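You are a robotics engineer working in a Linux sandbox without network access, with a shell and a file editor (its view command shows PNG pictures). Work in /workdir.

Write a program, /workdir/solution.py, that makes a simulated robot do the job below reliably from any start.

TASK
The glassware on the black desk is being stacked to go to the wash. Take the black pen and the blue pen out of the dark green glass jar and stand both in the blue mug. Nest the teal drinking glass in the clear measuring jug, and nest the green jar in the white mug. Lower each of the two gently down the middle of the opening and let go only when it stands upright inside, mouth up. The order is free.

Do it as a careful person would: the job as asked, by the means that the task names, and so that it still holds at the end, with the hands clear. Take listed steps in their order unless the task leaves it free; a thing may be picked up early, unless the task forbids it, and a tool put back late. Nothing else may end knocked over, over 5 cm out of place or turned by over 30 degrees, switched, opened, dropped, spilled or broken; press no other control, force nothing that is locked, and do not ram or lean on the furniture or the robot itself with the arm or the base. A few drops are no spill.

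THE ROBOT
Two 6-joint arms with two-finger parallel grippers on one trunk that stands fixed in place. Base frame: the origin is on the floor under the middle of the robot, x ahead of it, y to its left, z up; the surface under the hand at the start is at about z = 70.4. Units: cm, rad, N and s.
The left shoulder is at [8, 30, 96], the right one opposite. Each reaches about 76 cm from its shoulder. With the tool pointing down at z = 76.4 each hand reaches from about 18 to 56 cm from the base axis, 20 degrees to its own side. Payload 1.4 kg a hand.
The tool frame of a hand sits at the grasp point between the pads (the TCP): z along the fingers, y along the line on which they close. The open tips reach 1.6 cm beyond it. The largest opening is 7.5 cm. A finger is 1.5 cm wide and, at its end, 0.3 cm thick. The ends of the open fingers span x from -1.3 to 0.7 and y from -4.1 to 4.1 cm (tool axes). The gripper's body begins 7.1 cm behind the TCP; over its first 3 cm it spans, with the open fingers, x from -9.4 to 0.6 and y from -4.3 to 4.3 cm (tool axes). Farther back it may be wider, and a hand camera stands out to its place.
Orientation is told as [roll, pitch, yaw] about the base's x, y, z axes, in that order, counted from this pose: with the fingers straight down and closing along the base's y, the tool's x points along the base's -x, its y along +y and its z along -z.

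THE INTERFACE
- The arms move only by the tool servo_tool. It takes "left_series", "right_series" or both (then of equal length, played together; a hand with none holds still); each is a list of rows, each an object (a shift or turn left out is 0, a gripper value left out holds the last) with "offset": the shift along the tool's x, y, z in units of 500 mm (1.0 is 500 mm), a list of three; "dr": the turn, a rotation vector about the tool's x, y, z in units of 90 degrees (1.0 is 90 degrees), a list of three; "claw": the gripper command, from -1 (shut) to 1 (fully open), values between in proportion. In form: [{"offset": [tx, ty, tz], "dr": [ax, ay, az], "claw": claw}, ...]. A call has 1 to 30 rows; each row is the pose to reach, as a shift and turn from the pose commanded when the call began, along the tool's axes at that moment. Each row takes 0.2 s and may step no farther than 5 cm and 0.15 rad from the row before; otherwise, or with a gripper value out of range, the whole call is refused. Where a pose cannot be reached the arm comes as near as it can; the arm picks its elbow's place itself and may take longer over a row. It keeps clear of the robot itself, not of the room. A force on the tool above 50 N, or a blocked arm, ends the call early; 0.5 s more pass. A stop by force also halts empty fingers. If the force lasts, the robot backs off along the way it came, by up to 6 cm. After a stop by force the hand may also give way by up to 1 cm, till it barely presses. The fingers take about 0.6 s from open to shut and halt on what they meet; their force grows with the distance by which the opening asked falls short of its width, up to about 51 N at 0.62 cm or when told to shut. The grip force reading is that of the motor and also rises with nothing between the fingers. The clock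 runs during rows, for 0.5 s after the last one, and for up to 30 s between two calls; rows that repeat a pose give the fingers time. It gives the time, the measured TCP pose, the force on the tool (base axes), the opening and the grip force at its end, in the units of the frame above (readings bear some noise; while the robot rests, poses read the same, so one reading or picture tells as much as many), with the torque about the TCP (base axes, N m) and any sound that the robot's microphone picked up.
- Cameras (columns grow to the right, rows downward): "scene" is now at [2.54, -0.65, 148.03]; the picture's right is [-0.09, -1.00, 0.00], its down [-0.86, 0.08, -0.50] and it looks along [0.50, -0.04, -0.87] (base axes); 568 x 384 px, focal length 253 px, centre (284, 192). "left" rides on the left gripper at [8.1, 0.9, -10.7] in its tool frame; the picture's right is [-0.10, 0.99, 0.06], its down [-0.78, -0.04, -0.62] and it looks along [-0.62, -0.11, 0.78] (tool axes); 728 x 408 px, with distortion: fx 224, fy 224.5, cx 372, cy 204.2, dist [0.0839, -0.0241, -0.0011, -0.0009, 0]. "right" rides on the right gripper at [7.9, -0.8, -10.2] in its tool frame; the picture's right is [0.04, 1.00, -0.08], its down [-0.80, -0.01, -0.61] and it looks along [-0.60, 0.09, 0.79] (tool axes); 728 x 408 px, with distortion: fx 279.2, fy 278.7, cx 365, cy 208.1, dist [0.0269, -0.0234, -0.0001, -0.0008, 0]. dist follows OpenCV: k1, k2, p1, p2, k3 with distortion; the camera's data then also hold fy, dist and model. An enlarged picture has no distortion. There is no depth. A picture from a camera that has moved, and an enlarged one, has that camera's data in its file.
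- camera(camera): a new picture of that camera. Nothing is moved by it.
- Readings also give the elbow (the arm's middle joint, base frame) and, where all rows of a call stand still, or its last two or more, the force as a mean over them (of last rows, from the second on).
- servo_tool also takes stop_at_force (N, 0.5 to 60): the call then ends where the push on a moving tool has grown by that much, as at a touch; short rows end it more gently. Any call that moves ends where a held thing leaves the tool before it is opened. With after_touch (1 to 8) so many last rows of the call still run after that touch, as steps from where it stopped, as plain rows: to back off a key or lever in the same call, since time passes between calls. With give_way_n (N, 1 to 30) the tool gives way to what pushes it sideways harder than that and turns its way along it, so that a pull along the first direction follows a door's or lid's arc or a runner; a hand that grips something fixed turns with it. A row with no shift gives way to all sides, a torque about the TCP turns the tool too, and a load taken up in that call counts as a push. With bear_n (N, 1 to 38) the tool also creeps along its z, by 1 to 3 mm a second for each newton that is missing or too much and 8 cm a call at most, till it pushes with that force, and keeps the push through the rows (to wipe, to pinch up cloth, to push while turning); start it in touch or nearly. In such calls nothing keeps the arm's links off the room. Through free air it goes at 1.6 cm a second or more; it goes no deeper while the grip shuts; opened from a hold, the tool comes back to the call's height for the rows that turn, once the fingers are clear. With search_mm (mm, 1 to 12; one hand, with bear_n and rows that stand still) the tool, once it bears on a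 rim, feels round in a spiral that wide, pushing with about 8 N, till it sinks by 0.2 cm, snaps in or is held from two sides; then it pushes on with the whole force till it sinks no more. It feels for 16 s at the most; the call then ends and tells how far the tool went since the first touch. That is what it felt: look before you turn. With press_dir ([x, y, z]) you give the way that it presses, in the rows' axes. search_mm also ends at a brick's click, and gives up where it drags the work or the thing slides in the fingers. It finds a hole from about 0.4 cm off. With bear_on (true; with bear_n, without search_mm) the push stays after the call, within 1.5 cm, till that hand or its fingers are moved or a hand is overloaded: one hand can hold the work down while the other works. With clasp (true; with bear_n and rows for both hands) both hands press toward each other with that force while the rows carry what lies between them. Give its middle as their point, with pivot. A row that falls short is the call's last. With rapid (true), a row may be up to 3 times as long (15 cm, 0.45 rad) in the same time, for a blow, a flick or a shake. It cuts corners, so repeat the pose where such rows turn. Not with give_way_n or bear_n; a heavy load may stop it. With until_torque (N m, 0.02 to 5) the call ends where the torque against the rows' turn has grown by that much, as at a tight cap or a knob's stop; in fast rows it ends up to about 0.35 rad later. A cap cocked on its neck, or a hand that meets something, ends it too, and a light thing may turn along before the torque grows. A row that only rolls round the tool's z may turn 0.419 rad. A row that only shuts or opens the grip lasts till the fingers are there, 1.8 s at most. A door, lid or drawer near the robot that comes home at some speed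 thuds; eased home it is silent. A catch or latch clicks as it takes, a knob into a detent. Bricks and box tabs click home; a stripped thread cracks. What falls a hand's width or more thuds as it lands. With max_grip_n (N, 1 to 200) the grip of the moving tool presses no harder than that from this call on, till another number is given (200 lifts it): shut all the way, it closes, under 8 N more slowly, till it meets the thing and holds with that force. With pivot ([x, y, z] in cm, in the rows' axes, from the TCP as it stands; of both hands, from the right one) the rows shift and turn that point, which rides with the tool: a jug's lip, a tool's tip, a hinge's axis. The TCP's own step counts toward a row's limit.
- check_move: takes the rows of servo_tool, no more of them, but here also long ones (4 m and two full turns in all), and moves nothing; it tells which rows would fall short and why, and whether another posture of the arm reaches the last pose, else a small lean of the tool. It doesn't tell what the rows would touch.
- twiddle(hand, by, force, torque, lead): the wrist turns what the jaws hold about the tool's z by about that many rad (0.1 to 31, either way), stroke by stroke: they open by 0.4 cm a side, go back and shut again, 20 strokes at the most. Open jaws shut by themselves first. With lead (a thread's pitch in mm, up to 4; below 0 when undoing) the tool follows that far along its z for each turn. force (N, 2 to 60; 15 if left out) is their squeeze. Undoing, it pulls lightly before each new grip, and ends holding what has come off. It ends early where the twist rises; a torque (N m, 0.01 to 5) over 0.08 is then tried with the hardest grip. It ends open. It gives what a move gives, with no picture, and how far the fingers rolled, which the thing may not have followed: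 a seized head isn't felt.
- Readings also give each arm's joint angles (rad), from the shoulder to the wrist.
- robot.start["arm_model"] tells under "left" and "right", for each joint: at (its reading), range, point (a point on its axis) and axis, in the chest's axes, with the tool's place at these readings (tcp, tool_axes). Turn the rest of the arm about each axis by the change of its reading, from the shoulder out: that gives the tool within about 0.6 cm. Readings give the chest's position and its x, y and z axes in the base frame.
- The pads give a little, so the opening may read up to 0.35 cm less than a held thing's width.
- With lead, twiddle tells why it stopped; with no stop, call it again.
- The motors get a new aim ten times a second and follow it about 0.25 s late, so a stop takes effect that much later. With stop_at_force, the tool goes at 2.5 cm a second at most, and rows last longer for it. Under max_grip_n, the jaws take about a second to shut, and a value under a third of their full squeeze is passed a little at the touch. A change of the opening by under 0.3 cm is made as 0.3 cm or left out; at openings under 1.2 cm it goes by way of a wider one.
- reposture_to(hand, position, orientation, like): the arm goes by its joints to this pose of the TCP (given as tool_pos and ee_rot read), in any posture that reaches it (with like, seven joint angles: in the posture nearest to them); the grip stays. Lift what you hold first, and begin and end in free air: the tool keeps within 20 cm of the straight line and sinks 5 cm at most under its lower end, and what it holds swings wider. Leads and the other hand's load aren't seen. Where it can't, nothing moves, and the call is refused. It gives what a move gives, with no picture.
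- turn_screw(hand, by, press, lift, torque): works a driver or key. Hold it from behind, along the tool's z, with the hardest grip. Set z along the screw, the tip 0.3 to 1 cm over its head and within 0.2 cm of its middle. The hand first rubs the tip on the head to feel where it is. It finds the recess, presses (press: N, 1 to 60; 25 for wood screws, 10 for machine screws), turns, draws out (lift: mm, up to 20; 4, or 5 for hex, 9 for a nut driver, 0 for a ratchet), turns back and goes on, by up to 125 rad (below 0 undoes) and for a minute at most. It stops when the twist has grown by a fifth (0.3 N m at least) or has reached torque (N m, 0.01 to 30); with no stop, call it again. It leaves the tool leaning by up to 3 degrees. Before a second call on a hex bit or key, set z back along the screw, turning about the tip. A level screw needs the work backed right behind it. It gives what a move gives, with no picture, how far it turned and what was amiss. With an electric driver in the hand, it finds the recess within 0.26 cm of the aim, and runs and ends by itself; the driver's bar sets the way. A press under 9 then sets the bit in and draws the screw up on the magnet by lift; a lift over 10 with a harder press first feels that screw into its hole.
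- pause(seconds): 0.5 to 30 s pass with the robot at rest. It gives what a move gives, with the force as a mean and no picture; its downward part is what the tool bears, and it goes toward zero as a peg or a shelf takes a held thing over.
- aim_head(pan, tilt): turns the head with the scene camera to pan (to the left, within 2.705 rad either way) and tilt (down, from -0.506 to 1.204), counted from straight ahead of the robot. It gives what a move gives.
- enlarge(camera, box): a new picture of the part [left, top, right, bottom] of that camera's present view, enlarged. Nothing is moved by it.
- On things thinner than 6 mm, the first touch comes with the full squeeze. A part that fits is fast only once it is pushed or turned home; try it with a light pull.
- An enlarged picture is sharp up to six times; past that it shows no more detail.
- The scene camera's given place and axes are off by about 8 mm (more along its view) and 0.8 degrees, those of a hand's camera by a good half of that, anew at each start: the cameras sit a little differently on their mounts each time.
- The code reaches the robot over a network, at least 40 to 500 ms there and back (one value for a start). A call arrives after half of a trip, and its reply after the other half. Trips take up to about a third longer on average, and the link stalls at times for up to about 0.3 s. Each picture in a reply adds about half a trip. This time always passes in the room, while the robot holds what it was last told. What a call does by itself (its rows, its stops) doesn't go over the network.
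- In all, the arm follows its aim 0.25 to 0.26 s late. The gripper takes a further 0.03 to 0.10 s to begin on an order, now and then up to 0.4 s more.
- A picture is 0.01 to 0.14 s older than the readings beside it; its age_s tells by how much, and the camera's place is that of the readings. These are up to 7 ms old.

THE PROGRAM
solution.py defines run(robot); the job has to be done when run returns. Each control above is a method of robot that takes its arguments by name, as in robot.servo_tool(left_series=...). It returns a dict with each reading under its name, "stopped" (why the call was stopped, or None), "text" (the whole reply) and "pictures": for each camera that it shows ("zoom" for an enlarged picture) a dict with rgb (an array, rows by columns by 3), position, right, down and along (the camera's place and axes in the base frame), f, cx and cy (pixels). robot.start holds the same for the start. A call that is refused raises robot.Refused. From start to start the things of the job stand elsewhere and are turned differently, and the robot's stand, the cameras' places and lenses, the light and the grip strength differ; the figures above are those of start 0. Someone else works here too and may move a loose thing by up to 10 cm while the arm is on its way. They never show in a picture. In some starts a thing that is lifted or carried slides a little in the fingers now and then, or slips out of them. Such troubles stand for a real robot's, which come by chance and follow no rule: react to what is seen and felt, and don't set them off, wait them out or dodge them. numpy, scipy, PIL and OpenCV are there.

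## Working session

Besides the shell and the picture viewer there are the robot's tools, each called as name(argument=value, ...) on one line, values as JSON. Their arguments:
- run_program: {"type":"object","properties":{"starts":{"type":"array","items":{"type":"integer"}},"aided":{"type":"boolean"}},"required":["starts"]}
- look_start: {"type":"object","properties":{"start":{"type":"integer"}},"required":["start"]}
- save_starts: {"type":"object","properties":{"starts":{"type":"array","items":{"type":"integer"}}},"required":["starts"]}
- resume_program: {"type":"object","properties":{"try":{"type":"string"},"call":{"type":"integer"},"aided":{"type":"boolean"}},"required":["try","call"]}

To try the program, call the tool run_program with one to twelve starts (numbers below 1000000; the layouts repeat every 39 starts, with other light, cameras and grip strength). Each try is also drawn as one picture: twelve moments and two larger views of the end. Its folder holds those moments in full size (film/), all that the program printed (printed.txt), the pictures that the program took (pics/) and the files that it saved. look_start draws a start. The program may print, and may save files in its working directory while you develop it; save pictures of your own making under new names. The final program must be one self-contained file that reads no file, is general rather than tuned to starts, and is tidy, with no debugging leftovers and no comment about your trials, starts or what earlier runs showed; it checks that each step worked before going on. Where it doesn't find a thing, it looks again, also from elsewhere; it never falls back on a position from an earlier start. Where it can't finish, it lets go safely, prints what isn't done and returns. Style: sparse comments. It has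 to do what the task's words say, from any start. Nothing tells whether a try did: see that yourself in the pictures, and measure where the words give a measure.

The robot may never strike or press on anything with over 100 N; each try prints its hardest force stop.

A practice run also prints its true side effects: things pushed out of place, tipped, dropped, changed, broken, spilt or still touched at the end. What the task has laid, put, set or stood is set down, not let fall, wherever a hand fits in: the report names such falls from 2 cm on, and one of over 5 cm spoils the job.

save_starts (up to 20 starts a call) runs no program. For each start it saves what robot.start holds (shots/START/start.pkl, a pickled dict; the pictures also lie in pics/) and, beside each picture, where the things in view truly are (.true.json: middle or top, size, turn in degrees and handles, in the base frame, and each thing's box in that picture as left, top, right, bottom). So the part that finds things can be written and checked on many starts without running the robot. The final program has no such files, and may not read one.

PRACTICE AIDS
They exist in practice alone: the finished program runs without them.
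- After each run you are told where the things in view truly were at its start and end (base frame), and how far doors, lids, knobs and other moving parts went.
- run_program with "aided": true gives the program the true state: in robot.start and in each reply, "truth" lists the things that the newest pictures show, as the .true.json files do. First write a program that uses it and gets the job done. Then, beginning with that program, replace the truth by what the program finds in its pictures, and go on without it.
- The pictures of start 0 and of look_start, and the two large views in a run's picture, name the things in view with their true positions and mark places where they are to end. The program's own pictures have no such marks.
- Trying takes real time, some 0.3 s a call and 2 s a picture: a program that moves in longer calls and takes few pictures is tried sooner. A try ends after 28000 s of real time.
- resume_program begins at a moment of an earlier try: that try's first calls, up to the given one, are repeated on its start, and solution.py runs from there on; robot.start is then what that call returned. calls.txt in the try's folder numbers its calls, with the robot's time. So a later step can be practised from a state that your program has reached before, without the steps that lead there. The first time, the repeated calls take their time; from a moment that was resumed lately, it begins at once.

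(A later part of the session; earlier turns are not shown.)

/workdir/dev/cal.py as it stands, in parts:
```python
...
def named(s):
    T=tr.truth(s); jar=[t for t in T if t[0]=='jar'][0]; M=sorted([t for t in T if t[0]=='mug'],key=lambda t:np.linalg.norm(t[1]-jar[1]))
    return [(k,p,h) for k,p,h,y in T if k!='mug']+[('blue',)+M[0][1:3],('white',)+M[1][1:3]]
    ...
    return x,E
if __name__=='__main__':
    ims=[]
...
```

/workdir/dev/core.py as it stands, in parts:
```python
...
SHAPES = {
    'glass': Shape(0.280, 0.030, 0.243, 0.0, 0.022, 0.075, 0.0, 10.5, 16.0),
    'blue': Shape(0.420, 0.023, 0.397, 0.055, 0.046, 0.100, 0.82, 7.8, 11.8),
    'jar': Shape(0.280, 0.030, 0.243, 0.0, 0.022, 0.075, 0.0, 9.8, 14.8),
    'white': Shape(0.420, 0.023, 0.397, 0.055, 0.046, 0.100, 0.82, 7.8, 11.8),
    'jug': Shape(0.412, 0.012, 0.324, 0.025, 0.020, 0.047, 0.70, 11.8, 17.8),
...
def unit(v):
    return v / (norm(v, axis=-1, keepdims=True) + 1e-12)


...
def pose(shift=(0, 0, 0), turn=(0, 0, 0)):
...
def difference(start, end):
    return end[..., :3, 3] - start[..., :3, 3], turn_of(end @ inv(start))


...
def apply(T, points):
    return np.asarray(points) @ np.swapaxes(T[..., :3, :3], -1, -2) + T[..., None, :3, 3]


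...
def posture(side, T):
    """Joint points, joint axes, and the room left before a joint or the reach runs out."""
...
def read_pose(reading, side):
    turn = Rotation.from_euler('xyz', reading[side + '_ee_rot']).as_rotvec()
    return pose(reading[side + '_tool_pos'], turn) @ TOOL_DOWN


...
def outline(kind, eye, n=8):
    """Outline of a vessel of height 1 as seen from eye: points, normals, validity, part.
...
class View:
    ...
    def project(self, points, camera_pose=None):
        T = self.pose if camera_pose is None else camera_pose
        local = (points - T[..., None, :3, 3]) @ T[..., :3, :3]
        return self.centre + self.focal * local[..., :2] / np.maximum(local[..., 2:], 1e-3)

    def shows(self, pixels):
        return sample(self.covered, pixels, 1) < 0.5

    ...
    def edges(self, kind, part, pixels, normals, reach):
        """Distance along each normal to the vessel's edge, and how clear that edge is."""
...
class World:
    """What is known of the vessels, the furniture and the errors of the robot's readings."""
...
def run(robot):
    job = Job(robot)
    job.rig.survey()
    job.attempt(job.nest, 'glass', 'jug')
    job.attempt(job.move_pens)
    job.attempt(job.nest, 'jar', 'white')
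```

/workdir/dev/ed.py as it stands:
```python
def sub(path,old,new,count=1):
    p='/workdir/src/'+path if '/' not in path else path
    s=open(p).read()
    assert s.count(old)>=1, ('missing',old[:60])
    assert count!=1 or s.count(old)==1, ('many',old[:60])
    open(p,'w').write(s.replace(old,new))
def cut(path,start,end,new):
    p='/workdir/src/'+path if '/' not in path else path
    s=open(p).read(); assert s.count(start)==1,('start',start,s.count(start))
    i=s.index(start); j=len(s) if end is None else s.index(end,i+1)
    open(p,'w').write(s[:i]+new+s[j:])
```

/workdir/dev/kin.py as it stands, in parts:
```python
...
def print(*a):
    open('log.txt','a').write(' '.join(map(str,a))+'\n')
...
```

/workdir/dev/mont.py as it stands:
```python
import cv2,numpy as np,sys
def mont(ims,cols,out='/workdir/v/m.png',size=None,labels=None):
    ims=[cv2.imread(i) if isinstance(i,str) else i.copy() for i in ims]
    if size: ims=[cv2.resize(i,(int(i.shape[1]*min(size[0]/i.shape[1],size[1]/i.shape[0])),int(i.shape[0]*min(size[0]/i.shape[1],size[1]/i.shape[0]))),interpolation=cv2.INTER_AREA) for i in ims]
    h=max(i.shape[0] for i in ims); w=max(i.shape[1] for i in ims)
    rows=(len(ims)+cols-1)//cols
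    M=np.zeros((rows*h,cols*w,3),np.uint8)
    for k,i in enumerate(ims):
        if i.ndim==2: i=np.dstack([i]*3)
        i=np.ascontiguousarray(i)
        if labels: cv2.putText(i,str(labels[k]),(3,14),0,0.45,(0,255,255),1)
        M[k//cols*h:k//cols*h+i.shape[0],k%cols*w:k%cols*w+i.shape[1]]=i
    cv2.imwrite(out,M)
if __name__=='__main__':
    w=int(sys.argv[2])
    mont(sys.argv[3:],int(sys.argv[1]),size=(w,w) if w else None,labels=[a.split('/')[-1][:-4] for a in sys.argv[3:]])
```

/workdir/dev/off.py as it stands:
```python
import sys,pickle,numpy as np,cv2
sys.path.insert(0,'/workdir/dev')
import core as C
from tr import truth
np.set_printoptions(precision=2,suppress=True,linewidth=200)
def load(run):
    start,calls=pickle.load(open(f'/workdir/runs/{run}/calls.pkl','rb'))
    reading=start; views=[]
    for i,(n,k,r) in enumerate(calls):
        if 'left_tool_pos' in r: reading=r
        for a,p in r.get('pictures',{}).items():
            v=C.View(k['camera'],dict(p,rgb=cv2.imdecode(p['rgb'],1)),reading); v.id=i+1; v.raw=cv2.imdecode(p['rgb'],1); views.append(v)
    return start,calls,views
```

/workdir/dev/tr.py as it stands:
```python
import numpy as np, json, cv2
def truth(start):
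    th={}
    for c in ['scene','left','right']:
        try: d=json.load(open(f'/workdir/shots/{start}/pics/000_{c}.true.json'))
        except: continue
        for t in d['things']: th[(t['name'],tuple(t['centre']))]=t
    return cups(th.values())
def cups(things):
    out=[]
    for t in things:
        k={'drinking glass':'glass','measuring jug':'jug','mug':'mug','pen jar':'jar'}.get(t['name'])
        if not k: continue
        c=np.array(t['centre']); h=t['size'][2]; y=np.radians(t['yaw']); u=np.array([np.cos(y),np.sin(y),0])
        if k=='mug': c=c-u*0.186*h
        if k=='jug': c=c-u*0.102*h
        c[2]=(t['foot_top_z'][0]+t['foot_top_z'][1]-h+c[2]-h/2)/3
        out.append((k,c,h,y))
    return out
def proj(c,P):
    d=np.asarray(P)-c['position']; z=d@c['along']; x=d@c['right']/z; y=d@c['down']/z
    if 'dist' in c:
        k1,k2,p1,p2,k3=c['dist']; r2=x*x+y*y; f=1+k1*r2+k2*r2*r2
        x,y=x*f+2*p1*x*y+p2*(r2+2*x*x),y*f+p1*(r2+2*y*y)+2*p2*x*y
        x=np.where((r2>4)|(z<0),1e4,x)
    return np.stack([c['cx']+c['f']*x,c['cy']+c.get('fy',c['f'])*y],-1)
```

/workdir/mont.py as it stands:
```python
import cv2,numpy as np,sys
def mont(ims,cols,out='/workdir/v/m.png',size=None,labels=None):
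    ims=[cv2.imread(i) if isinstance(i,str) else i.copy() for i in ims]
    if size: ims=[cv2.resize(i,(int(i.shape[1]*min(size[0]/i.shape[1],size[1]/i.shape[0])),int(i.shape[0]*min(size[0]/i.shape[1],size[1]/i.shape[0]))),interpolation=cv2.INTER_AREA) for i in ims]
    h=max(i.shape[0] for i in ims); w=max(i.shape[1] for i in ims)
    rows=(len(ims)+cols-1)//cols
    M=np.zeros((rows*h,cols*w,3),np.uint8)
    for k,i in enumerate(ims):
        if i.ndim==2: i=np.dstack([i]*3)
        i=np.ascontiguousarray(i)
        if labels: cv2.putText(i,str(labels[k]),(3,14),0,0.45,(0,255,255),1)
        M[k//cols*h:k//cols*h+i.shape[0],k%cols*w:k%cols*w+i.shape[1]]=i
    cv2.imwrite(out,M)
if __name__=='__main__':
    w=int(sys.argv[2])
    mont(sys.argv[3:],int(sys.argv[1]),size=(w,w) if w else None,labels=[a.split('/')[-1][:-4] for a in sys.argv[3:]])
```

View /workdir/runs/008_start0/film.png

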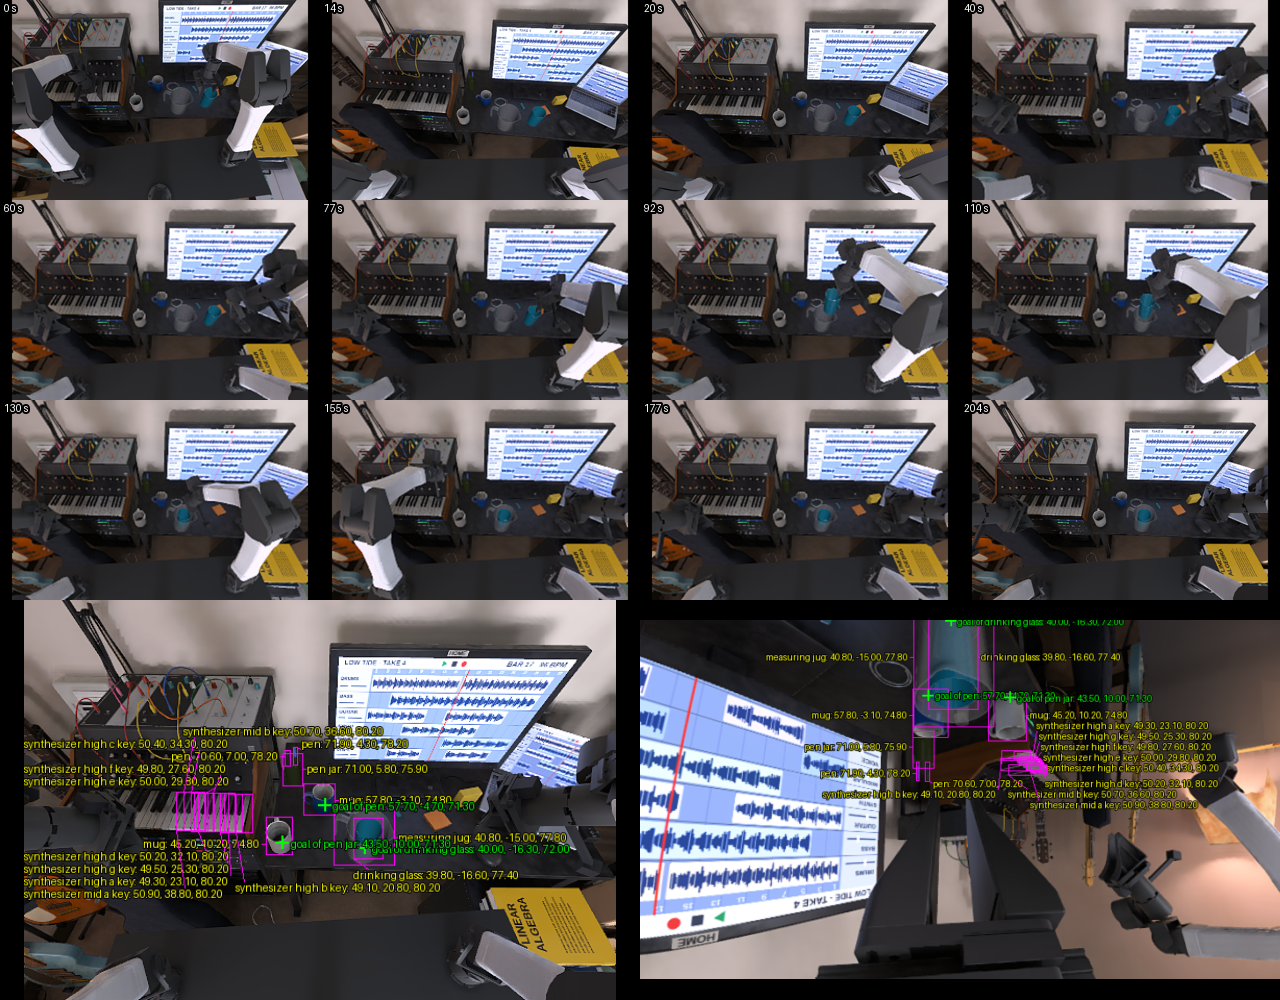

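```bash
cd /workdir; cat > dev/lg.sh <<'EOF'
#!/bin/sh
# lg.sh run from to
awk -v a=$2 -v b=$3 '{ if (match($0,/#[0-9]+/)) n=substr($0,RSTART+1,RLENGTH-1)+0; if (n>=a && n<=b) print }' /workdir/runs/$1/log.txt | sed 's/ desk / d/; s/ [0-9.]*s$//; s/  */ /g; s/\[ /[/g; s/ \]/]/g; s/0\.\([0-9]\)\([0-9]\)\//.\1\2\//g' | cut -c1-${4:-190}
EOF
chmod +x dev/lg.sh; dev/lg.sh 008_start0 62 116 | grep -v -E "cand|adopt"
```

```text
 obs #62 scene f859 glass:.93/41 blue:.96/56 jar:.91/22 jug:.72/40 d70.62
 obs #63 left f580 glass:.83/24 blue:.84/49 jar:.48/48 white:.77/26 jug:.74/46 d70.63 [-0.4 0.5 0.8 -0.3 -1.1 -0.1]
 obs #64 right f260 glass:.95/38 white:.84/56 jug:.80/15 d70.63 [0.1 0.1 0.4 -0.6 0.1 -0.3]
 . #64 held [0.68 -2.57 16.46] [-1.6 0.92 0.] [0.01 0.07 -0.02 0. -0.01 13.38] 0.44
 settled #69 right [-0.02 -0.05 -0.02] [-0.2 0.3 0.1] F [4.7, -0.2, -0.1]
 obs #70 scene f886 glass:.95/40 blue:.96/56 jar:.90/20 jug:.63/41 d70.63
 obs #71 left f583 glass:.92/25 blue:.76/49 jar:.46/48 white:.73/26 jug:.71/41 d70.64 [-0.3 0.5 0.8 -0.3 -1.1 -0.]
 obs #72 right f260 glass:.95/38 white:.86/56 jug:.57/14 d70.64 [0.1 0.3 0.2 -0.4 0.4 0.1]
 . #72 held [0.04 0.23 16.1] [0.46 0.07 -0.] [0.03 0.15 -0.07 0.01 -0.01 13.37] 0.44
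 settled #75 right [-0. 0.01 0.05] [0. -0. 0.2] F [4.1, 0.3, 0.2]
 obs #76 scene f916 glass:1.00/40 blue:.95/56 jar:.88/17 jug:.66/41 d70.64
 obs #77 left f598 glass:.96/27 blue:.76/49 jar:.45/40 white:.69/26 jug:.70/40 d70.64 [-0.3 0.6 0.8 -0.3 -1.1 0.]
 obs #78 right f260 glass:.97/39 white:.84/56 jug:.56/16 d70.64 [0.1 0.2 0.3 -0.5 0.4 0.1]
 . #78 held [-0.02 -0.03 14.9] [-0.12 0.04 0.] [-0.01 0.16 -0.07 0.01 -0. 13.36] 0.44
 settled #78 right [0.01 0.01 0.05] [0.1 -0. -0.] F [4.1, 0.3, 0.2]
 . #78 held [-0.02 -0.03 14.9] [-0.12 0.04 0.] [-0.01 0.16 -0.07 0.01 -0. 13.36] 0.44
 . #79 descend [0.02 -0.05 -0.04] [0.92 -1.89 -0.89] [4.4, 0.6, -0.2]
 . #80 descend [-0.1 -0.02 -0.01] [0.83 -1.92 -0.9] [4.2, 0.5, -0.4]
 . #81 descend [-0.05 -0.02 -0.01] [0.78 -1.93 -0.91] [4.3, 1.1, 0.0]
 . #82 descend [0.05 -0.11 0.45] [0.83 -2.04 -0.45] [2.2, 0.8, 1.3]
 . #83 descend [0.11 0.04 0.14] [0.95 -2. -0.31] [1.1, 1.2, -0.1]
 . #84 descend [-0.13 -0.02 0.02] [0.83 -2.02 -0.3] [0.2, 0.3, -0.4]
 . #85 descend [0.19 0.09 0.06] [1.02 -1.93 -0.24] [-0.4, 0.1, 0.4]
 . #86 descend [-0.11 0.02 0.] [0.92 -1.9 -0.24] [-0.3, -0.2, -0.1]
 . #87 descend [-0.03 0.05 -0.] [0.89 -1.85 -0.25] [0.5, -0.1, 0.1]
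 . #88 descend [0.03 0.07 0.13] [0.93 -1.78 -0.12] [0.8, 0.7, 0.5]
 obs #89 scene f1342 glass:.75/40 blue:1.00/32 jug:.63/41 d70.65
 obs #90 left f864 glass:.95/42 blue:.82/49 white:.70/30 jug:.68/44 d70.65 [-0.3 0.6 0.9 -0.3 -1.1 0.]
 obs #91 right f260 glass:.92/39 white:.77/43 jug:.71/42 d70.63 [0.2 0.4 0.4 -0.2 0.1 0.5]
 . #91 held [0.12 0.08 1.15] [-0.12 -0.21 0.] [-0.01 0.09 -0.09 0. -0. 13.36] 0.44
 . #92 descend [0.06 0.03 -0.12] [0.99 -1.74 -0.24] [0.0, 0.6, 0.0]
 . #93 descend [-0.13 -0.02 -0.07] [0.87 -1.76 -0.31] [-4.8, -0.7, -0.2]
 . #94 descend [0.07 -0.16 0.04] [0.93 -1.93 -0.27] [0.3, 0.1, 0.3]
 . #94 held [0.08 -0.16 -0.21] [-0.01 -0. 0.] [-0.01 0.09 -0.09 0. -0. 13.36] 0.44
 grip #95 right 1.54 -> 1.54 0.2
 route right [40. -20. 90.] [36. -24. 95.] [31. -28. 101.] [27. -32. 106.] head 0.90 pitch 0.48
 route left [26. 34. 106.] [26. 33. 106.] [27. 33. 106.] [27. 32. 106.] head -1.20 pitch 0.76
 obs #101 scene f1367 glass:.67/48 blue:.97/30 jug:.73/48 d70.59
 obs #102 left f890 glass:.46/48 blue:.86/49 white:.67/30 jug:.73/48 d70.60 [-0.3 0.6 0.9 -0.3 -1.2 0.]
 obs #103 right f670 glass:.92/48 blue:.84/19 white:.84/56 jug:.77/48 d70.56 [0.2 0.8 0. 0.3 0.3 0.3]
 route right [27. -32. 105.] [27. -32. 106.] [27. -32. 106.] [27. -32. 106.] head 0.72 pitch 0.80
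 route left [26. 34. 106.] [27. 33. 106.] [27. 33. 106.] [27. 32. 106.] head -0.54 pitch 0.80
 obs #106 scene f1387 blue:.87/30 jar:.67/48 d70.56
 obs #107 left f1049 blue:.90/29 jar:.67/48 d70.56 [0. 0.2 0.5 -0.1 -1.2 -0.1]
 obs #108 right f1192 blue:.92/25 jar:.54/28 jug:1.00/9 d70.56 [-0. 0.5 0.1 0.3 0.2 0.3]
 pen #106 blue pen 0.77 [72.36 4.9 71.4 71.54 4.58 85.36] lean 4 [(11.5, 11), (5.6, 8), (5.2, 6)]
 pen #106 black pen 0.88 [69.84 7.23 71.4 69.9 7.35 85.39] lean 1 [(7.8, 8), (7.1, 6), (7.1, 7)]
 . #108 plan blue pen left 13.1 [0.48 1.16 1.1 0. 1.67]
 . #108 plan black pen left -0.2 [0.12 0.92 1.6 0.13 1.1]
 . #108 plan blue pen right 19.4 [0.36 1.4 1.6 0. 1.33]
 . #108 plan black pen right 13.6 [-0.24 1.24 1.1 0.13 1.65]
 route left [26. 34. 106.] [35. 22. 99.] [56. 2. 95.] [69. 8. 89.] head -0.22 pitch 0.92
!! #109 stopped stopped in row 16 (left hand): the force on the tool passed its limit at 50 N (the readings are from after the stop); the commanded pose is now the measured one
>> #109 stopped in row 16 (left hand): the force on the tool passed its limit at 50 N (the readings are from after the stop); the commanded pose is now the measured one
 route left [59. 20. 96.] [48. 24. 99.] [37. 28. 103.] [27. 32. 106.] head -0.54 pitch 0.80
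 obs #111 scene f1387 blue:.87/30 jar:.67/48 d70.56
 obs #112 left f1058 blue:.88/49 jar:.50/48 d70.55 [-0.1 -0.2 0.4 -0.5 -0.7 -0.5]
 obs #113 right f1192 blue:.92/25 jar:.43/28 jug:1.00/9 d70.55 [-0. 0.5 0.1 0.3 0.2 0.2]
 pen #111 blue pen 0.77 [72.36 4.9 71.39 71.51 4.64 85.37] lean 4 [(11.4, 11), (5.8, 8), (5.1, 6)]
 pen #111 black pen 0.82 [69.5 7.13 71.39 69.95 7.48 85.38] lean 2 [(6.5, 8), (6.9, 6), (7.0, 7)]
 . #113 plan blue pen left 12.4 [0.48 1.16 1.1 0. 1.66]
 . #113 plan black pen left -0.2 [0.12 0.92 1.6 0.13 1.05]
 . #113 plan blue pen right 19.3 [0.36 1.4 1.6 0. 1.32]
 . #113 plan black pen right 16.0 [-0.24 1.24 1.6 0.13 1.13]
 route left [27. 32. 105.] [35. 26. 103.] [62. 6. 94.] [69. 8. 89.] head -0.22 pitch 0.89
>> #116 the left hand is held back
 route left [69. 7. 89.] [59. 8. 95.] [33. 29. 104.] [27. 32. 106.] head -0.54 pitch 0.80
```

```bash
cd /workdir/dev; cat > lag.py <<'EOF'
from off import *
start,calls=pickle.load(open(f'/workdir/runs/{sys.argv[1]}/calls.pkl','rb'))
last={s:C.read_pose(start,s) for s in C.SIDES}; cmd=dict(last)
for i,(n,k,r) in enumerate(calls):
    if n!='servo_tool': continue
    s='left' if 'left_series' in k else 'right'; row=k[s+'_series'][-1]
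    cmd[s]=cmd[s]@C.pose(np.array(row['offset'])*50,np.array(row['dr'])*np.pi/2); T=C.read_pose(r,s)
    d,t=C.difference(cmd[s],T)
    if int(sys.argv[2])<=i+1<=int(sys.argv[3]): print(i+1,s[0],d,np.degrees(t).round(1),np.round(r[s+'_joint angles'],2),'room %.2f'%C.posture(s,cmd[s])[2],r['text'].split('\n')[0][:200])
    if r['stopped']: cmd[s]=T
EOF
python3 lag.py 008_start0 1 60
```

```text
1 l [ 0.21 -0.14 -0.18] [ 0.  -0.  -0.2] [-0.09 -0.28  0.    1.74  1.38  1.57  0.  ] room 0.13 clock: 3.1
2 r [ 0.22 -0.   -0.02] [-0.3 -0.3  0. ] [-0.1  -0.28  0.    1.74  1.39  1.57  0.  ] room 0.13 clock: 6.3
3 l [-0.12 -0.04 -0.06] [-0.1  0.1 -0.3] [-1.1  -0.29  0.    1.74  1.39  1.57 -0.01] room 0.13 clock: 9.3
4 r [-0.02  0.28 -0.1 ] [ 0.2  0.3 -0.1] [-1.09 -0.29  0.    1.74  1.4   1.58  0.01] room 0.13 clock: 12.4
15 r [-0.77 -0.6  -0.32] [-0.2 -0.2 -6. ] [-0.32 -0.15  0.    1.63  1.53  1.3  -1.14] room -0.04 clock: 24.4
17 r [-0.11 -0.77 -0.56] [-0.3 -0.3 -6.4] [-0.09 -0.13  0.    1.63  1.53  1.24 -1.25] room -0.07 clock: 26.9
19 r [ 0.58 -0.62 -0.28] [-0.1 -0.2 -5.2] [ 0.26 -0.36  0.    1.84  1.16  1.64  0.12] room 0.34 clock: 30.6
21 r [ 1.23 -0.54 -0.47] [-0.3 -0.6 -6.5] [ 0.49 -0.18  0.    1.68  1.34  1.6   0.06] room 0.15 clock: 33.0
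23 r [-0.01 -0.36 -0.17] [-0.1 -0.6 -5.7] [-0.11 -0.3   0.    1.75  1.38  1.6   0.08] room 0.13 clock: 35.9
24 l [-2.4   2.35 -0.24] [ 0.4 -0.2 23.2] [-0.42 -0.18  0.    1.66  1.53  1.31 -1.1 ] room -0.09 clock: 40.4
26 l [ 0.    3.06 -0.26] [-0.  -0.1 22.1] [-0.15 -0.21  0.    1.7   1.33  1.44 -0.35] room 0.14 clock: 43.0
28 l [ 2.33  3.33 -0.28] [ 0.4 -0.4 23. ] [-0.02 -0.19  0.    1.7   1.36  1.16 -0.97] room 0.01 clock: 46.3
30 l [ 4.69  2.48 -0.19] [-0.2 -0.2 22.2] [ 0.36 -0.09  0.    1.59  1.34  1.58  0.05] room 0.15 clock: 49.3
32 l [-0.38  1.52 -0.14] [-0.1 -0.6 21.7] [-0.16 -0.3   0.    1.75  1.4   1.66  0.3 ] room 0.13 clock: 52.4
33 r [-0.04 -0.32 -0.28] [-0.4 -0.5 -6.1] [-0.19 -0.34  0.    1.78  1.36  1.35 -0.51] room 0.12 clock: 56.2
34 l [-0.7   1.73 -0.45] [ 0.5  0.1 22.3] [-0.58 -0.36  0.    1.88  1.48  0.82 -1.38] room -0.21 clock: 59.8
41 r [-1.15 -1.36 -0.14] [-0.   0.1 -4.9] [-0.29  0.2   0.    2.01  0.59  1.5  -0.04] room 0.92 clock: 66.2
42 r [-0.81 -1.94 -0.07] [-0.2 -0.4 -6.2] [-0.26  0.23  0.    1.96  0.6   1.49 -0.07] room 0.90 clock: 67.7
43 r [-0.62 -1.92 -0.05] [-0.5 -0.4 -6.2] [-0.24  0.23  0.    1.96  0.6   1.49 -0.08] room 0.90 clock: 68.9
47 r [-0.33 -1.86  0.3 ] [-0.3 -0.9 -6.1] [-0.25  0.24  0.    1.98  0.56  1.48 -0.09] room 0.94 clock: 71.9
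48 r [-0.4  -1.74  0.1 ] [-0.3 -0.7 -5.9] [-0.25  0.25  0.    2.    0.55  1.48 -0.09] room 0.95 clock: 73.2
49 r [-0.38 -1.69 -0.01] [-0.2 -0.7 -5.7] [-0.25  0.25  0.    2.    0.55  1.48 -0.09] room 0.95 clock: 74.2
50 r [-0.39 -1.67  0.26] [-0.3 -1.  -5.6] [-0.25  0.26  0.    2.02  0.51  1.48 -0.09] room 0.99 clock: 75.5
51 r [-0.52 -1.7   0.12] [-0.2 -0.5 -5.6] [-0.25  0.3   0.    2.05  0.47  1.48 -0.09] room 0.96 clock: 77.1
52 r [-0.38 -1.77  0.33] [ 0.  -0.5 -5.5] [-0.25  0.31  0.    2.06  0.42  1.48 -0.09] room 0.94 clock: 78.6
53 r [-0.34 -1.79  0.32] [ 0.2 -0.6 -5.4] [-0.25  0.31  0.    2.07  0.42  1.48 -0.09] room 0.93 clock: 79.6
54 r [-0.32 -1.87  0.32] [-0.4 -0.6 -5.8] [-0.25  0.31  0.    2.07  0.41  1.49 -0.09] room 0.93 clock: 81.4
55 r [-0.32 -1.87  0.32] [-0.4 -0.6 -5.8] [-0.25  0.31  0.    2.07  0.41  1.49 -0.09] room 0.93 clock: 83.0
56 r [-1.27 -1.69 -1.18] [-0.4  1.5 -5.9] [-0.25  0.27  0.    2.03  0.54  1.49 -0.09] room 0.96 clock: 85.0
60 r [ 0.36 -2.23 -0.62] [-1.1  1.  -6.2] [ 0.21  0.23  0.    1.46  1.13  1.53 -0.04] room 0.38 clock: 92.0
```

```bash
cd /workdir/dev; python3 - <<'EOF'
from off import *
start,calls=pickle.load(open(f'/workdir/runs/008_start0/calls.pkl','rb'))
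print(calls[23][2]['text'][:1800]); print([k for k in calls[23][2]])
known=set(l.split(':')[0] for l in calls[0][2]['text'].split('\n'))
for i,(n,k,r) in enumerate(calls):
    if n=='servo_tool':
        for l in r['text'].split('\n'):
            if l.split(':')[0] not in known: print(i+1,l[:330])
print([ (j['range']) for j in start['arm_model']['left']['joints']] if 'joints' in start['arm_model']['left'] else start['arm_model']['left'].keys())
EOF
```

```text
clock: 40.4
left_tool_pos: [26.66, 38.56, 105.76]
left_ee_rot: [0.007, -0.296, -0.698]
left_wrist_force: [0.0, -0.2, -0.4]
left_wrist_torque: [0.04, 0.05, 0.06]
left_grip_width: 7.5
left_grip_force: 0.1
left_joint angles: [-0.417, -0.185, 0.0, 1.66, 1.527, 1.309, -1.096]
left_elbow: [3.39, 28.8, 121.89]
left hand out of reach, approached as far as the arm can: row 16 (row 16: joint 4 at its end (1 is at the shoulder); short by 0.5 cm and 0.07 rad)
right_tool_pos: [26.89, -32.48, 105.84]
right_ee_rot: [-0.002, -0.311, -0.199]
right_wrist_force: [1.9, 0.6, 1.3]
right_wrist_torque: [-0.03, -0.02, -0.04]
right_grip_width: 7.5
right_grip_force: 0.0
right_joint angles: [-0.113, -0.298, 0.0, 1.751, 1.379, 1.599, 0.082]
right_elbow: [0.3, -29.29, 121.21]
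left joints allow a turn about the tool's z of: [0.524, -2.443]
chest position: [-0.0, -0.01, 96.01]
chest axes: [[1.0, 0.0, 0.0], [0.0, 1.0, 0.0], [0.0, 0.0, 1.0]]
head pan, tilt: [-0.051, 0.941]
['stopped', 'text', 'clock', 'left_tool_pos', 'left_ee_rot', 'left_wrist_force', 'left_wrist_torque', 'left_grip_width', 'left_grip_force', 'left_joint angles', 'left_elbow', 'left hand out of reach, approached as far as the arm can', 'right_tool_pos', 'right_ee_rot', 'right_wrist_force', 'right_wrist_torque', 'right_grip_width', 'right_grip_force', 'right_joint angles', 'right_elbow', "left joints allow a turn about the tool's z of", 'chest position', 'chest axes', 'head pan, tilt', 'truth', 'pictures']
2 right joints allow a turn about the tool's z of: [2.269, -2.269]
4 right joints allow a turn about the tool's z of: [2.269, -2.269]
15 right hand out of reach, approached as far as the arm can: row 18 (row 18: joint 4 at its end (1 is at the shoulder); short by 0.6 cm and 0.07 rad)
15 right joints allow a turn about the tool's z of: [2.793, -0.698]
17 right joints allow a turn about the tool's z of: [0.0, 0.0]
19 right joints allow a turn about the tool's z of: [2.094, -2.269]
21 right joints allow a turn about the tool's z of: [2.094, -2.269]
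23 right joints allow a turn about the tool's z of: [2.094, -2.269]
24 left hand out of reach, approached as far as the arm can: row 16 (row 16: joint 4 at its end (1 is at the shoulder); short by 0.5 cm and 0.07 rad)
33 right joints allow a turn about the tool's z of: [2.793, -1.571]
41 right joints allow a turn about the tool's z of: [2.094, -2.094]
42 right joints allow a turn about the tool's z of: [2.094, -2.094]
43 right joints allow a turn about the tool's z of: [2.269, -1.92]
47 right joints allow a turn about the tool's z of: [2.269, -1.92]
48 right joints allow a turn about the tool's z of: [2.269, -1.92]
49 right joints allow a turn about the tool's z of: [2.269, -1.92]
50 right joints allow a turn about the tool's z of: [2.269, -1.92]
51 right joints allow a turn about the tool's z of: [2.269, -1.92]
52 right joints allow a turn about the tool's z of: [2.269, -1.92]
53 right joints allow a turn about the tool's z of: [2.269, -1.92]
54 left_mean force: [-0.32, -2.54, -2.22]
54 right_mean force: [0.98, -0.34, 1.17]
54 right joints allow a turn about the tool's z of: [2.269, -1.92]
55 left_mean force: [-0.23, -2.45, -2.24]
55 right_mean force: [0.36, -0.6, 1.17]
55 right joints allow a turn about the tool's z of: [2.269, -1.92]
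56 right joints allow a turn about the tool's z of: [2.269, -1.92]
60 right joints allow a turn about the tool's z of: [2.094, -2.094]
65 right joints allow a turn about the tool's z of: [2.094, -2.094]
66 right joints allow a turn about the tool's z of: [2.094, -2.094]
67 right joints allow a turn about the tool's z of: [2.094, -2.094]
68 right joints allow a turn about the tool's z of: [2.094, -2.094]
69 right joints allow a turn about the tool's z of: [2.094, -2.094]
73 right joints allow a turn about the tool's z of: [2.094, -2.094]
74 right joints allow a turn about the tool's z of: [2.094, -2.094]
75 right joints allow a turn about the tool's z of: [2.094, -2.094]
79 right joints allow a turn about the tool's z of: [2.094, -2.094]
80 right joints allow a turn about the tool's z of: [2.094, -2.094]
81 right joints allow a turn about the tool's z of: [2.094, -2.094]
82 right joints allow a turn about the tool's z of: [2.094, -2.094]
83 right joints allow a turn about the tool's z of: [2.094, -2.094]
84 right joints allow a turn about the tool's z of: [2.094, -2.094]
85 right joints allow a turn about the tool's z of: [2.094, -2.094]
86 right joints allow a turn about the tool's z of: [2.094, -2.094]
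87 right joints allow a turn about the tool's z of: [2.094, -2.094]
88 right joints allow a turn about the tool's z of: [2.094, -2.094]
92 right joints allow a turn about the tool's z of: [2.094, -2.094]
93 right joints allow a turn about the tool's z of: [2.094, -2.094]
94 right joints allow a turn about the tool's z of: [2.094, -2.094]
95 left_mean force: [-1.17, -1.37, -2.45]
95 right_mean force: [-1.0, 0.06, -0.02]
95 right joints allow a turn about the tool's z of: [2.094, -2.094]
96 right joints allow a turn about the tool's z of: [2.094, -2.094]
97 right joints allow a turn about the tool's z of: [2.094, -2.094]
98 right joints allow a turn about the tool's z of: [2.094, -2.094]
99 right joints allow a turn about the tool's z of: [3.491, -1.047]
104 right joints allow a turn about the tool's z of: [3.491, -1.047]
109 stops so far: 1, the hardest at 50 N
109 stopped in row 16 (left hand): the force on the tool passed its limit at 50 N (the readings are from after the stop); the commanded pose is now the measured one
110 stops so far: 1, the hardest at 50 N
114 stops so far: 1, the hardest at 50 N
115 stops so far: 1, the hardest at 50 N
116 stops so far: 1, the hardest at 50 N
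117 stops so far: 1, the hardest at 50 N
121 stops so far: 1, the hardest at 50 N
122 stops so far: 1, the hardest at 50 N
123 stops so far: 1, the hardest at 50 N
124 stops so far: 1, the hardest at 50 N
125 stops so far: 1, the hardest at 50 N
126 right joints allow a turn about the tool's z of: [3.142, -0.698]
126 stops so far: 1, the hardest at 50 N
dict_keys(['at', 'range', 'point', 'axis', 'slides', 'tcp', 'tool_axes'])
```

```bash
cd /workdir/runs/008_start0; python3 /workdir/dev/mont.py 1 1700 v/p106_blue.jpg v/p106_blac.jpg
```

```text
(no output)
```

View /workdir/v/m.png

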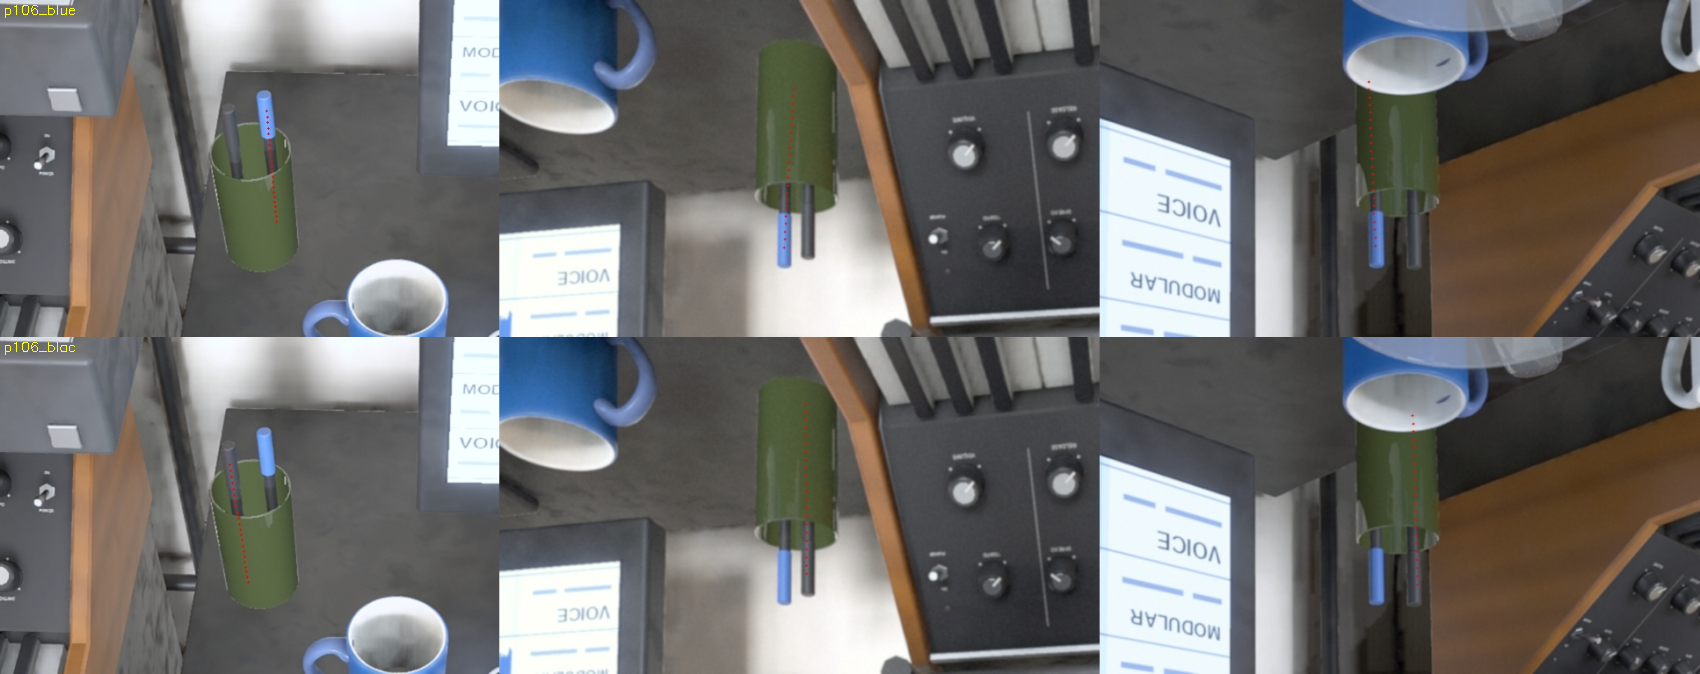

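```bash
cd /workdir/dev; python3 - <<'EOF'
import json,numpy as np
for s in range(39):
    th={}
    for c in ['scene','left','right']:
        try: d=json.load(open(f'/workdir/shots/{s}/pics/000_{c}.true.json'))
        except: continue
        for t in d['things']: th[(t['name'],tuple(t['centre']))]=t
    J=[t for t in th.values() if t['name']=='pen jar']
    if not J: continue
    J=J[0]; h=J['size'][2]
    print(s,h,[(round(t['size'][2]/h,2),round((t['foot_top_z'][0]-J['foot_top_z'][0])/h,2),round((t['foot_top_z'][1]-J['foot_top_z'][0])/h,2)) for t in th.values() if t['name']=='pen'][:1],end=' | ')
EOF
python3 - <<'EOF'
import cv2
a=cv2.imread('/workdir/runs/008_start0/v/p106_blue.jpg'); print(a.shape)
import sys; sys.path.insert(0,'/workdir/dev')
from mont import mont
b=cv2.imread('/workdir/runs/008_start0/v/107.jpg'); c=cv2.imread('/workdir/runs/008_start0/v/106.jpg')
mont([cv2.resize(x,None,fx=2.5,fy=2.5,interpolation=cv2.INTER_CUBIC) for x in (a[80:330,220:360],a[30:330,840:980],b[30:340,290:440],c[80:330,220:360])],4)
EOF
```

```text
0 11.2 [(1.25, 0.07, 1.31)] | 1 12.3 [(1.24, 0.07, 1.28)] | 2 11.1 [(1.24, 0.08, 1.32)] | 3 11.2 [(1.25, 0.08, 1.33)] | 4 12.1 [(1.25, 0.07, 1.32)] | 5 11.7 [(1.25, 0.08, 1.32)] | 6 13.5 [(1.24, 0.07, 1.33)] | 7 12.8 [(1.25, 0.07, 1.32)] | 8 12.3 [(1.25, 0.07, 1.33)] | 10 13.8 [(1.25, 0.08, 1.33)] | 11 12.2 [(1.25, 0.08, 1.34)] | 12 12.0 [(1.25, 0.08, 1.33)] | 13 12.8 [(1.25, 0.08, 1.33)] | 14 11.2 [(1.25, 0.08, 1.33)] | 15 11.4 [(1.25, 0.08, 1.32)] | 16 12.0 [(1.25, 0.08, 1.33)] | 17 11.2 [(1.24, 0.08, 1.32)] | 18 12.2 [(1.25, 0.07, 1.33)] | 19 11.2 [(1.25, 0.07, 1.29)] | 20 12.1 [(1.25, 0.07, 1.32)] | 21 11.6 [(1.25, 0.08, 1.33)] | 22 12.0 [(1.25, 0.07, 1.27)] | 23 10.6 [(1.25, 0.08, 1.32)] | 24 11.7 [(1.25, 0.07, 1.32)] | 25 12.2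 [(1.25, 0.08, 1.34)] | 26 11.8 [] | 27 12.9 [(1.25, 0.07, 1.32)] | 28 11.6 [(1.25, 0.08, 1.32)] | 29 12.6 [(1.25, 0.08, 1.33)] | 30 12.5 [(1.25, 0.08, 1.33)] | 31 10.8 [(1.25, 0.07, 1.31)] | 32 13.3 [(1.25, 0.08, 1.32)] | 33 11.3 [(1.25, 0.07, 1.32)] | 34 12.7 [(1.24, 0.08, 1.32)] | 35 10.8 [(1.25, 0.07, 1.31)] | 36 12.9 [(1.25, 0.08, 1.32)] | 37 12.1 [(1.25, 0.07, 1.32)] | 38 10.7 [(1.25, 0.07, 1.32)] | (384, 1934, 3)
```

View /workdir/v/m.png

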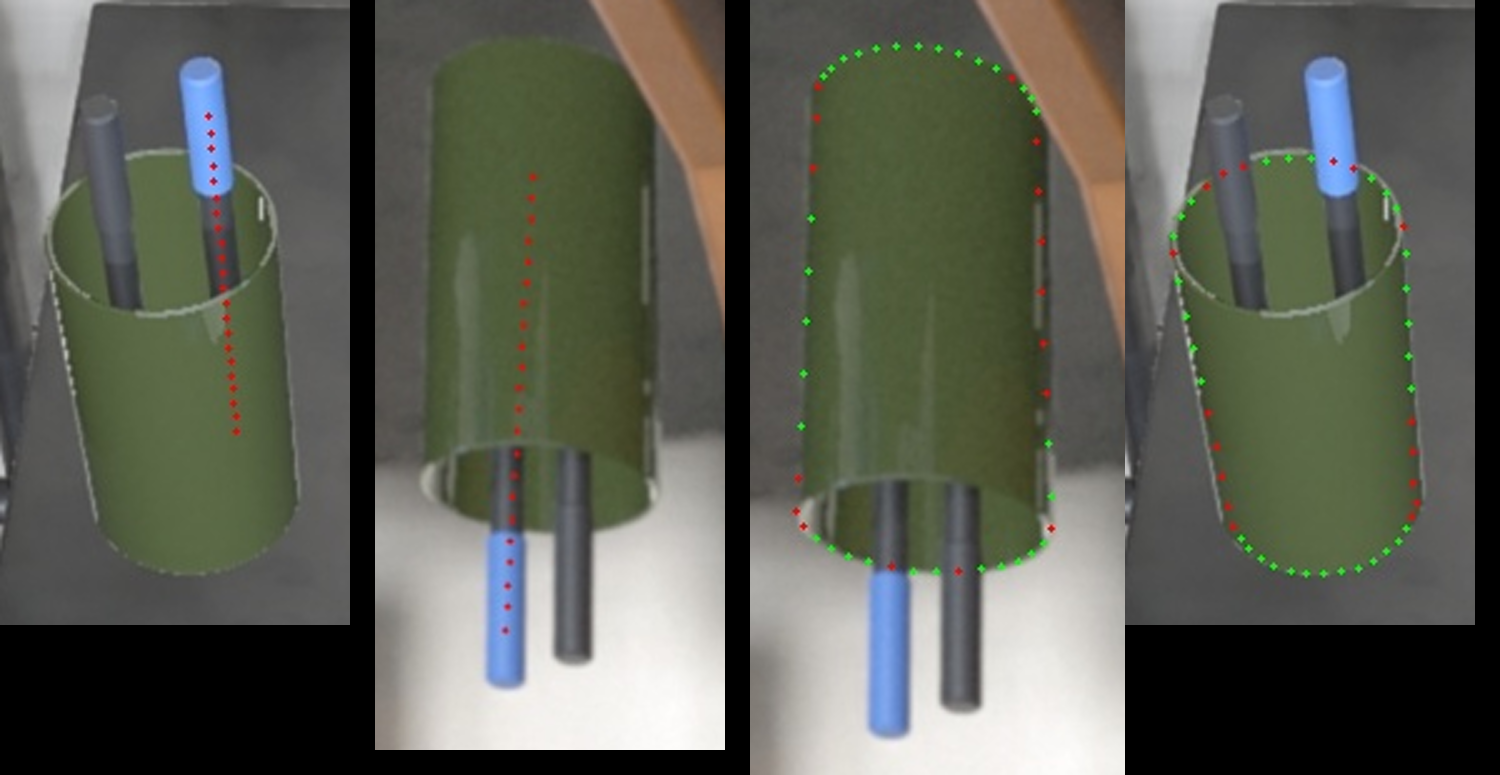

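```bash
cd /workdir/dev; cat >> off.py <<'EOF'
class End(BaseException): pass
class Replay:
    class Refused(Exception): pass
    def __init__(s,run,until=10**9):
        s.start,s.calls=pickle.load(open(f'/workdir/runs/{run}/calls.pkl','rb')); s.i=0; s.until=until
    def __getattr__(s,n):
        def f(**k):
            if s.i>=min(len(s.calls),s.until) or s.calls[s.i][0]!=n: raise End(s.i)
            r=dict(s.calls[s.i][2]); s.i+=1
            r['pictures']={a:dict(p,rgb=cv2.imdecode(p['rgb'],1)) for a,p in r['pictures'].items()}
            return r
        return f
EOF
cat > shp.py <<'EOF'
from off import *
from scipy.optimize import least_squares
from cal import named
def collect(run):
    C.log=lambda *a:None; V=[]
    ob=C.World.observe
    def o(w,v,k=None):
        r=ob(w,v,k); V.append((v,v.pose.copy(),dict(v.frames),dict(v.matches))); v.maps={}; return r
    C.World.observe=o
    try: C.run(Replay(run))
    except End as e: print('end',e)
    C.World.observe=ob
    return V
if __name__=='__main__':
  V=collect(sys.argv[1]); H={k:h for k,p,h in named(int(sys.argv[1].split('start')[1]))}; w=C.World()
  for kind in C.SHAPES:
    S0=C.SHAPES[kind]; U=[x for x in V if x[3].get(kind,(0,0))[0]>.44 and x[3][kind][1]>=40 and x[0].focal>500]
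    x=np.r_[S0[:4],1.0,np.zeros(2*len(U))]
    def model(x,i):
        v,P,F,_=U[i]; C.SHAPES[kind]=S0._replace(mouth=x[0],lip=x[1],foot=x[2],heel=x[3]); f=F[kind].copy(); f[:3,:3]*=H[kind]*x[4]/C.norm(f[:3,2])
        v.pose=P; l,n,seen,part=C.outline(kind,C.apply(C.inv(f),[v.eye])[0]); p=C.apply(f,l)
        return v.project(p)+x[5+2*i:7+2*i],C.unit((n@f[:3,:3].T@P[:3,:3])[:,:2]),seen,part
    for reach in(8,6,4,4):
        E=[]
        for i,u in enumerate(U):
            px,n,seen,part=model(x,i); d,c=u[0].edges(kind,part,px,n,reach); E.append((px+(d[:,None]-.25)*n,n,c*seen*u[0].shows(px)))
        res=lambda x:np.concatenate([((e[0]-model(x,i)[0])*e[1]).sum(1)*np.sqrt(e[2]) for i,e in enumerate(E)])
        x=least_squares(res,x,loss='cauchy',f_scale=reach/4,x_scale=np.r_[[.01]*5,np.ones(len(x)-5)]).x
    r=res(x).reshape(len(U),-1); g=np.array([e[2]>0 for e in E])
    print(kind,len(U),x[:5].round(3).tolist(),'share %.2f'%np.mean(g&(abs(r)<1.5)))
    print(np.array([np.median(r[g[:,j],j]) if g[:,j].any() else 9 for j in range(r.shape[1])]).round(1))
EOF
python3 shp.py 008_start0
```

```text
stopped in row 16 (left hand): the force on the tool passed its limit at 50 N (the readings are from after the stop); the commanded pose is now the measured one
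the left hand is held back
the left hand is held back
the green jar is out of reach
the green jar is out of reach
the green jar is out of reach
glass 13 [0.287, -0.004, 0.243, -0.011, 0.974] share 0.70
[ 0.3 -0.4 -1.  -0.9 -0.2 -0.7  0.1  0.2  0.1 -0.   0.2  0.1  0.1 -0.2  0.1  0.3 -0.3  0.4  0.3  0.   0.   0.1  0.1  0.  -0.1 -0.  -0.1 -0.1 -0.1
  0.   0.  -0.   0.8 -0.1  0.3  0.2 -0.4 -0.2 -0.4 -0.1 -0.5 -0.1 -0.  -0.2 -0.2 -0.1  0.  -0.1  9.   9.   9.   9.   9.   9.   9.   9. ]
blue 16 [0.422, 0.014, 0.396, 0.034, 0.994] share 0.82
[ 0.  -0.3 -0.2 -0.1  0.1  0.2  0.1  0.   0.1  0.1  0.1  0.1 -0.  -0.1 -0.2 -0.8  0.5 -0.3 -1.7  0.  -0.1 -0.2  0.1 -0.2 -1.6 -0.4 -0.3 -0.3  0.5
  0.1 -0.1 -0.1  0.  -0.1 -0.4  0.2  0.1  0.4  0.4  0.2  0.1 -0.1  0.   0.3 -1.3 -0.5  0.3  0.8  0.4  0.6  0.3 -0.2 -0.5 -1.4  0.   0.1]
jar 16 [0.27, 0.016, 0.264, 0.016, 0.998] share 0.59
[-2.4 -3.1 -0.1  0.4 -0.2 -0.3  0.3 -0.1  0.1  9.   0.1  0.3  0.   0.  -0.4 -0.9 -0.1  0.5 -0.6 -0.7  0.5  0.4  0.4  0.3  0.2  0.  -0.1 -0.9 -0.1
 -0.2  0.3 -0.1 -0.3 -0.1 -0.1  0.   0.2  0.1  0.5 -0.1 -0.1  0.   0.   0.4  0.2  0.2 -0.4 -0.6  9.   9.   9.   9.   9.   9.   9.   9. ]
white 12 [0.424, 0.011, 0.404, 0.037, 0.993] share 0.80
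[-0.  -0.3 -0.  -0.2 -0.3 -0.2 -0.1 -0.3  0.   0.3  0.3  0.1 -0.   0.1  0.   0.1 -0.3 -0.2 -0.2 -0.1 -0.1  0.   0.   0.1  0.  -0.1 -0.1 -0.1  0.
  0.1 -0.1 -0.   0.2  0.2  0.1 -0.   0.  -0.1  0.1  0.  -0.  -0.   0.1  0.1  0.2  0.2  0.3  0.5 -0.4 -0.7 -0.6  9.   9.   9.   9.   2.6]
jug 15 [0.433, -0.032, 0.336, -0.053, 0.943] share 0.59
[-0.7 -0.4  3.2  0.2  1.7  0.4 -0.   0.1  0.1 -0.2 -0.1  0.  -0.   0.1 -0.1  0.4  0.5  0.7  0.6  0.5  0.2  0.1  0.  -0.  -0.1 -0.2 -0.2 -0.2 -0.1
 -0.1 -0.   0.3  0.4 -0.7 -0.3 -0.1  0.5 -0.3  0.1 -0.  -1.5 -1.6 -1.9 -2.8 -1.9 -3.4 -0.8  0.6  9.   9.   9.   9.   9.   9.   9.   9. ]
```

```bash
cd /workdir/dev; python3 - <<'EOF'
from ed import *
sub('/workdir/dev/shp.py',"x=np.r_[S0[:4],1.0,np.zeros(2*len(U))]","x=np.r_[{'jar':(.27,.012,.268,.012),'jug':(.412,.005,.335,.01),'glass':(.28,.01,.243,.005)}.get(kind,S0[:4]),1.0,np.zeros(2*len(U))]")
sub('/workdir/dev/shp.py',"x=least_squares(res,x,","x=least_squares(lambda x:np.r_[res(x),np.repeat([(x[4]-1)*200,min(x[1],0)*500,min(x[3],0)*500],30)],x,")
sub('/workdir/dev/shp.py',"for reach in(8,6,4,4)","for reach in(6,4,3,3)")
sub('/workdir/dev/shp.py',"C.log=lambda *a:None;","C.log=C.print=lambda *a:None;")
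sub('/workdir/dev/shp.py',"    print(np.array([np.median","    if kind in('jug','jar'): print(np.array([np.median")
EOF
python3 shp.py 008_start0; python3 - <<'EOF'
import json,numpy as np
R={}
for s in range(39):
    try: d=json.load(open(f'/workdir/shots/{s}/pics/000_scene.true.json'))
    except: continue
    for t in d['things']:
        if t['name'] in('pen jar','mug','drinking glass','measuring jug','pen'): R.setdefault(t['name'],{})[s]=t['size']
for k,v in R.items():
    a=np.array(list(v.values())); print(k,(a[:,:2]/a[:,2:]).mean(0).round(3),(a[:,:2]/a[:,2:]).std(0).round(3))
print(np.round([R['pen jar'][s][2]/R['mug'][s][2] for s in R['mug'] if s in R['pen jar']],2))
EOF
```

```text
glass 13 [0.279, 0.006, 0.238, 0.025, 1.0] share 0.70
blue 16 [0.419, 0.014, 0.394, 0.044, 1.0] share 0.82
jar 16 [0.269, 0.015, 0.263, 0.019, 1.0] share 0.60
[-2.4 -3.1 -0.1  0.4 -0.3 -0.3  0.4 -0.1  0.1  9.   0.1  0.3  0.   0.1 -0.4 -0.9 -0.1  0.5 -0.6 -0.7  0.5  0.4  0.4  0.3  0.2  0.  -0.1 -0.9 -0.1
 -0.2  0.3 -0.1 -0.3 -0.1 -0.1  0.   0.1  0.1  0.5 -0.1 -0.1  0.   0.1  0.4  0.2  0.1 -0.4 -0.6  9.   9.   9.   9.   9.   9.   9.   9. ]
white 12 [0.421, 0.013, 0.402, 0.046, 1.0] share 0.81
jug 15 [0.407, -0.0, 0.321, 0.032, 1.0] share 0.58
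[-0.6 -0.1  0.7  0.5  1.2  0.3 -0.2 -0.  -0.1 -0.4 -0.6 -0.3 -0.2  0.2  0.4  1.2  0.3  0.9  0.4  0.2  0.1  0.1 -0.2 -0.3 -0.3 -0.2 -0.2 -0.1  0.1
  0.3  0.4  0.3 -0.3 -0.1 -0.1 -0.2  0.   0.   0.  -0.4 -0.8 -1.  -1.4 -2.6 -2.3 -3.1 -1.1  0.1  9.   9.   9.   9.   9.   9.   9.   9. ]
pen [0.066 0.064] [0.002 0.002]
mug [1.22  0.822] [0.005 0.004]
drinking glass [0.569 0.554] [0.003 0.003]
measuring jug [1.194 0.827] [0.003 0.002]
pen jar [0.567 0.553] [0.003 0.002]
[1.27 1.27 1.28 1.26 1.26 1.26 1.27 1.27 1.27 1.27 1.26 1.26 1.27 1.26
 1.27 1.26 1.27 1.26 1.26 1.27 1.26 1.26 1.26 1.26 1.26 1.27 1.26 1.26
 1.26 1.26 1.27 1.27 1.27 1.27 1.26 1.26 1.26 1.26]
```

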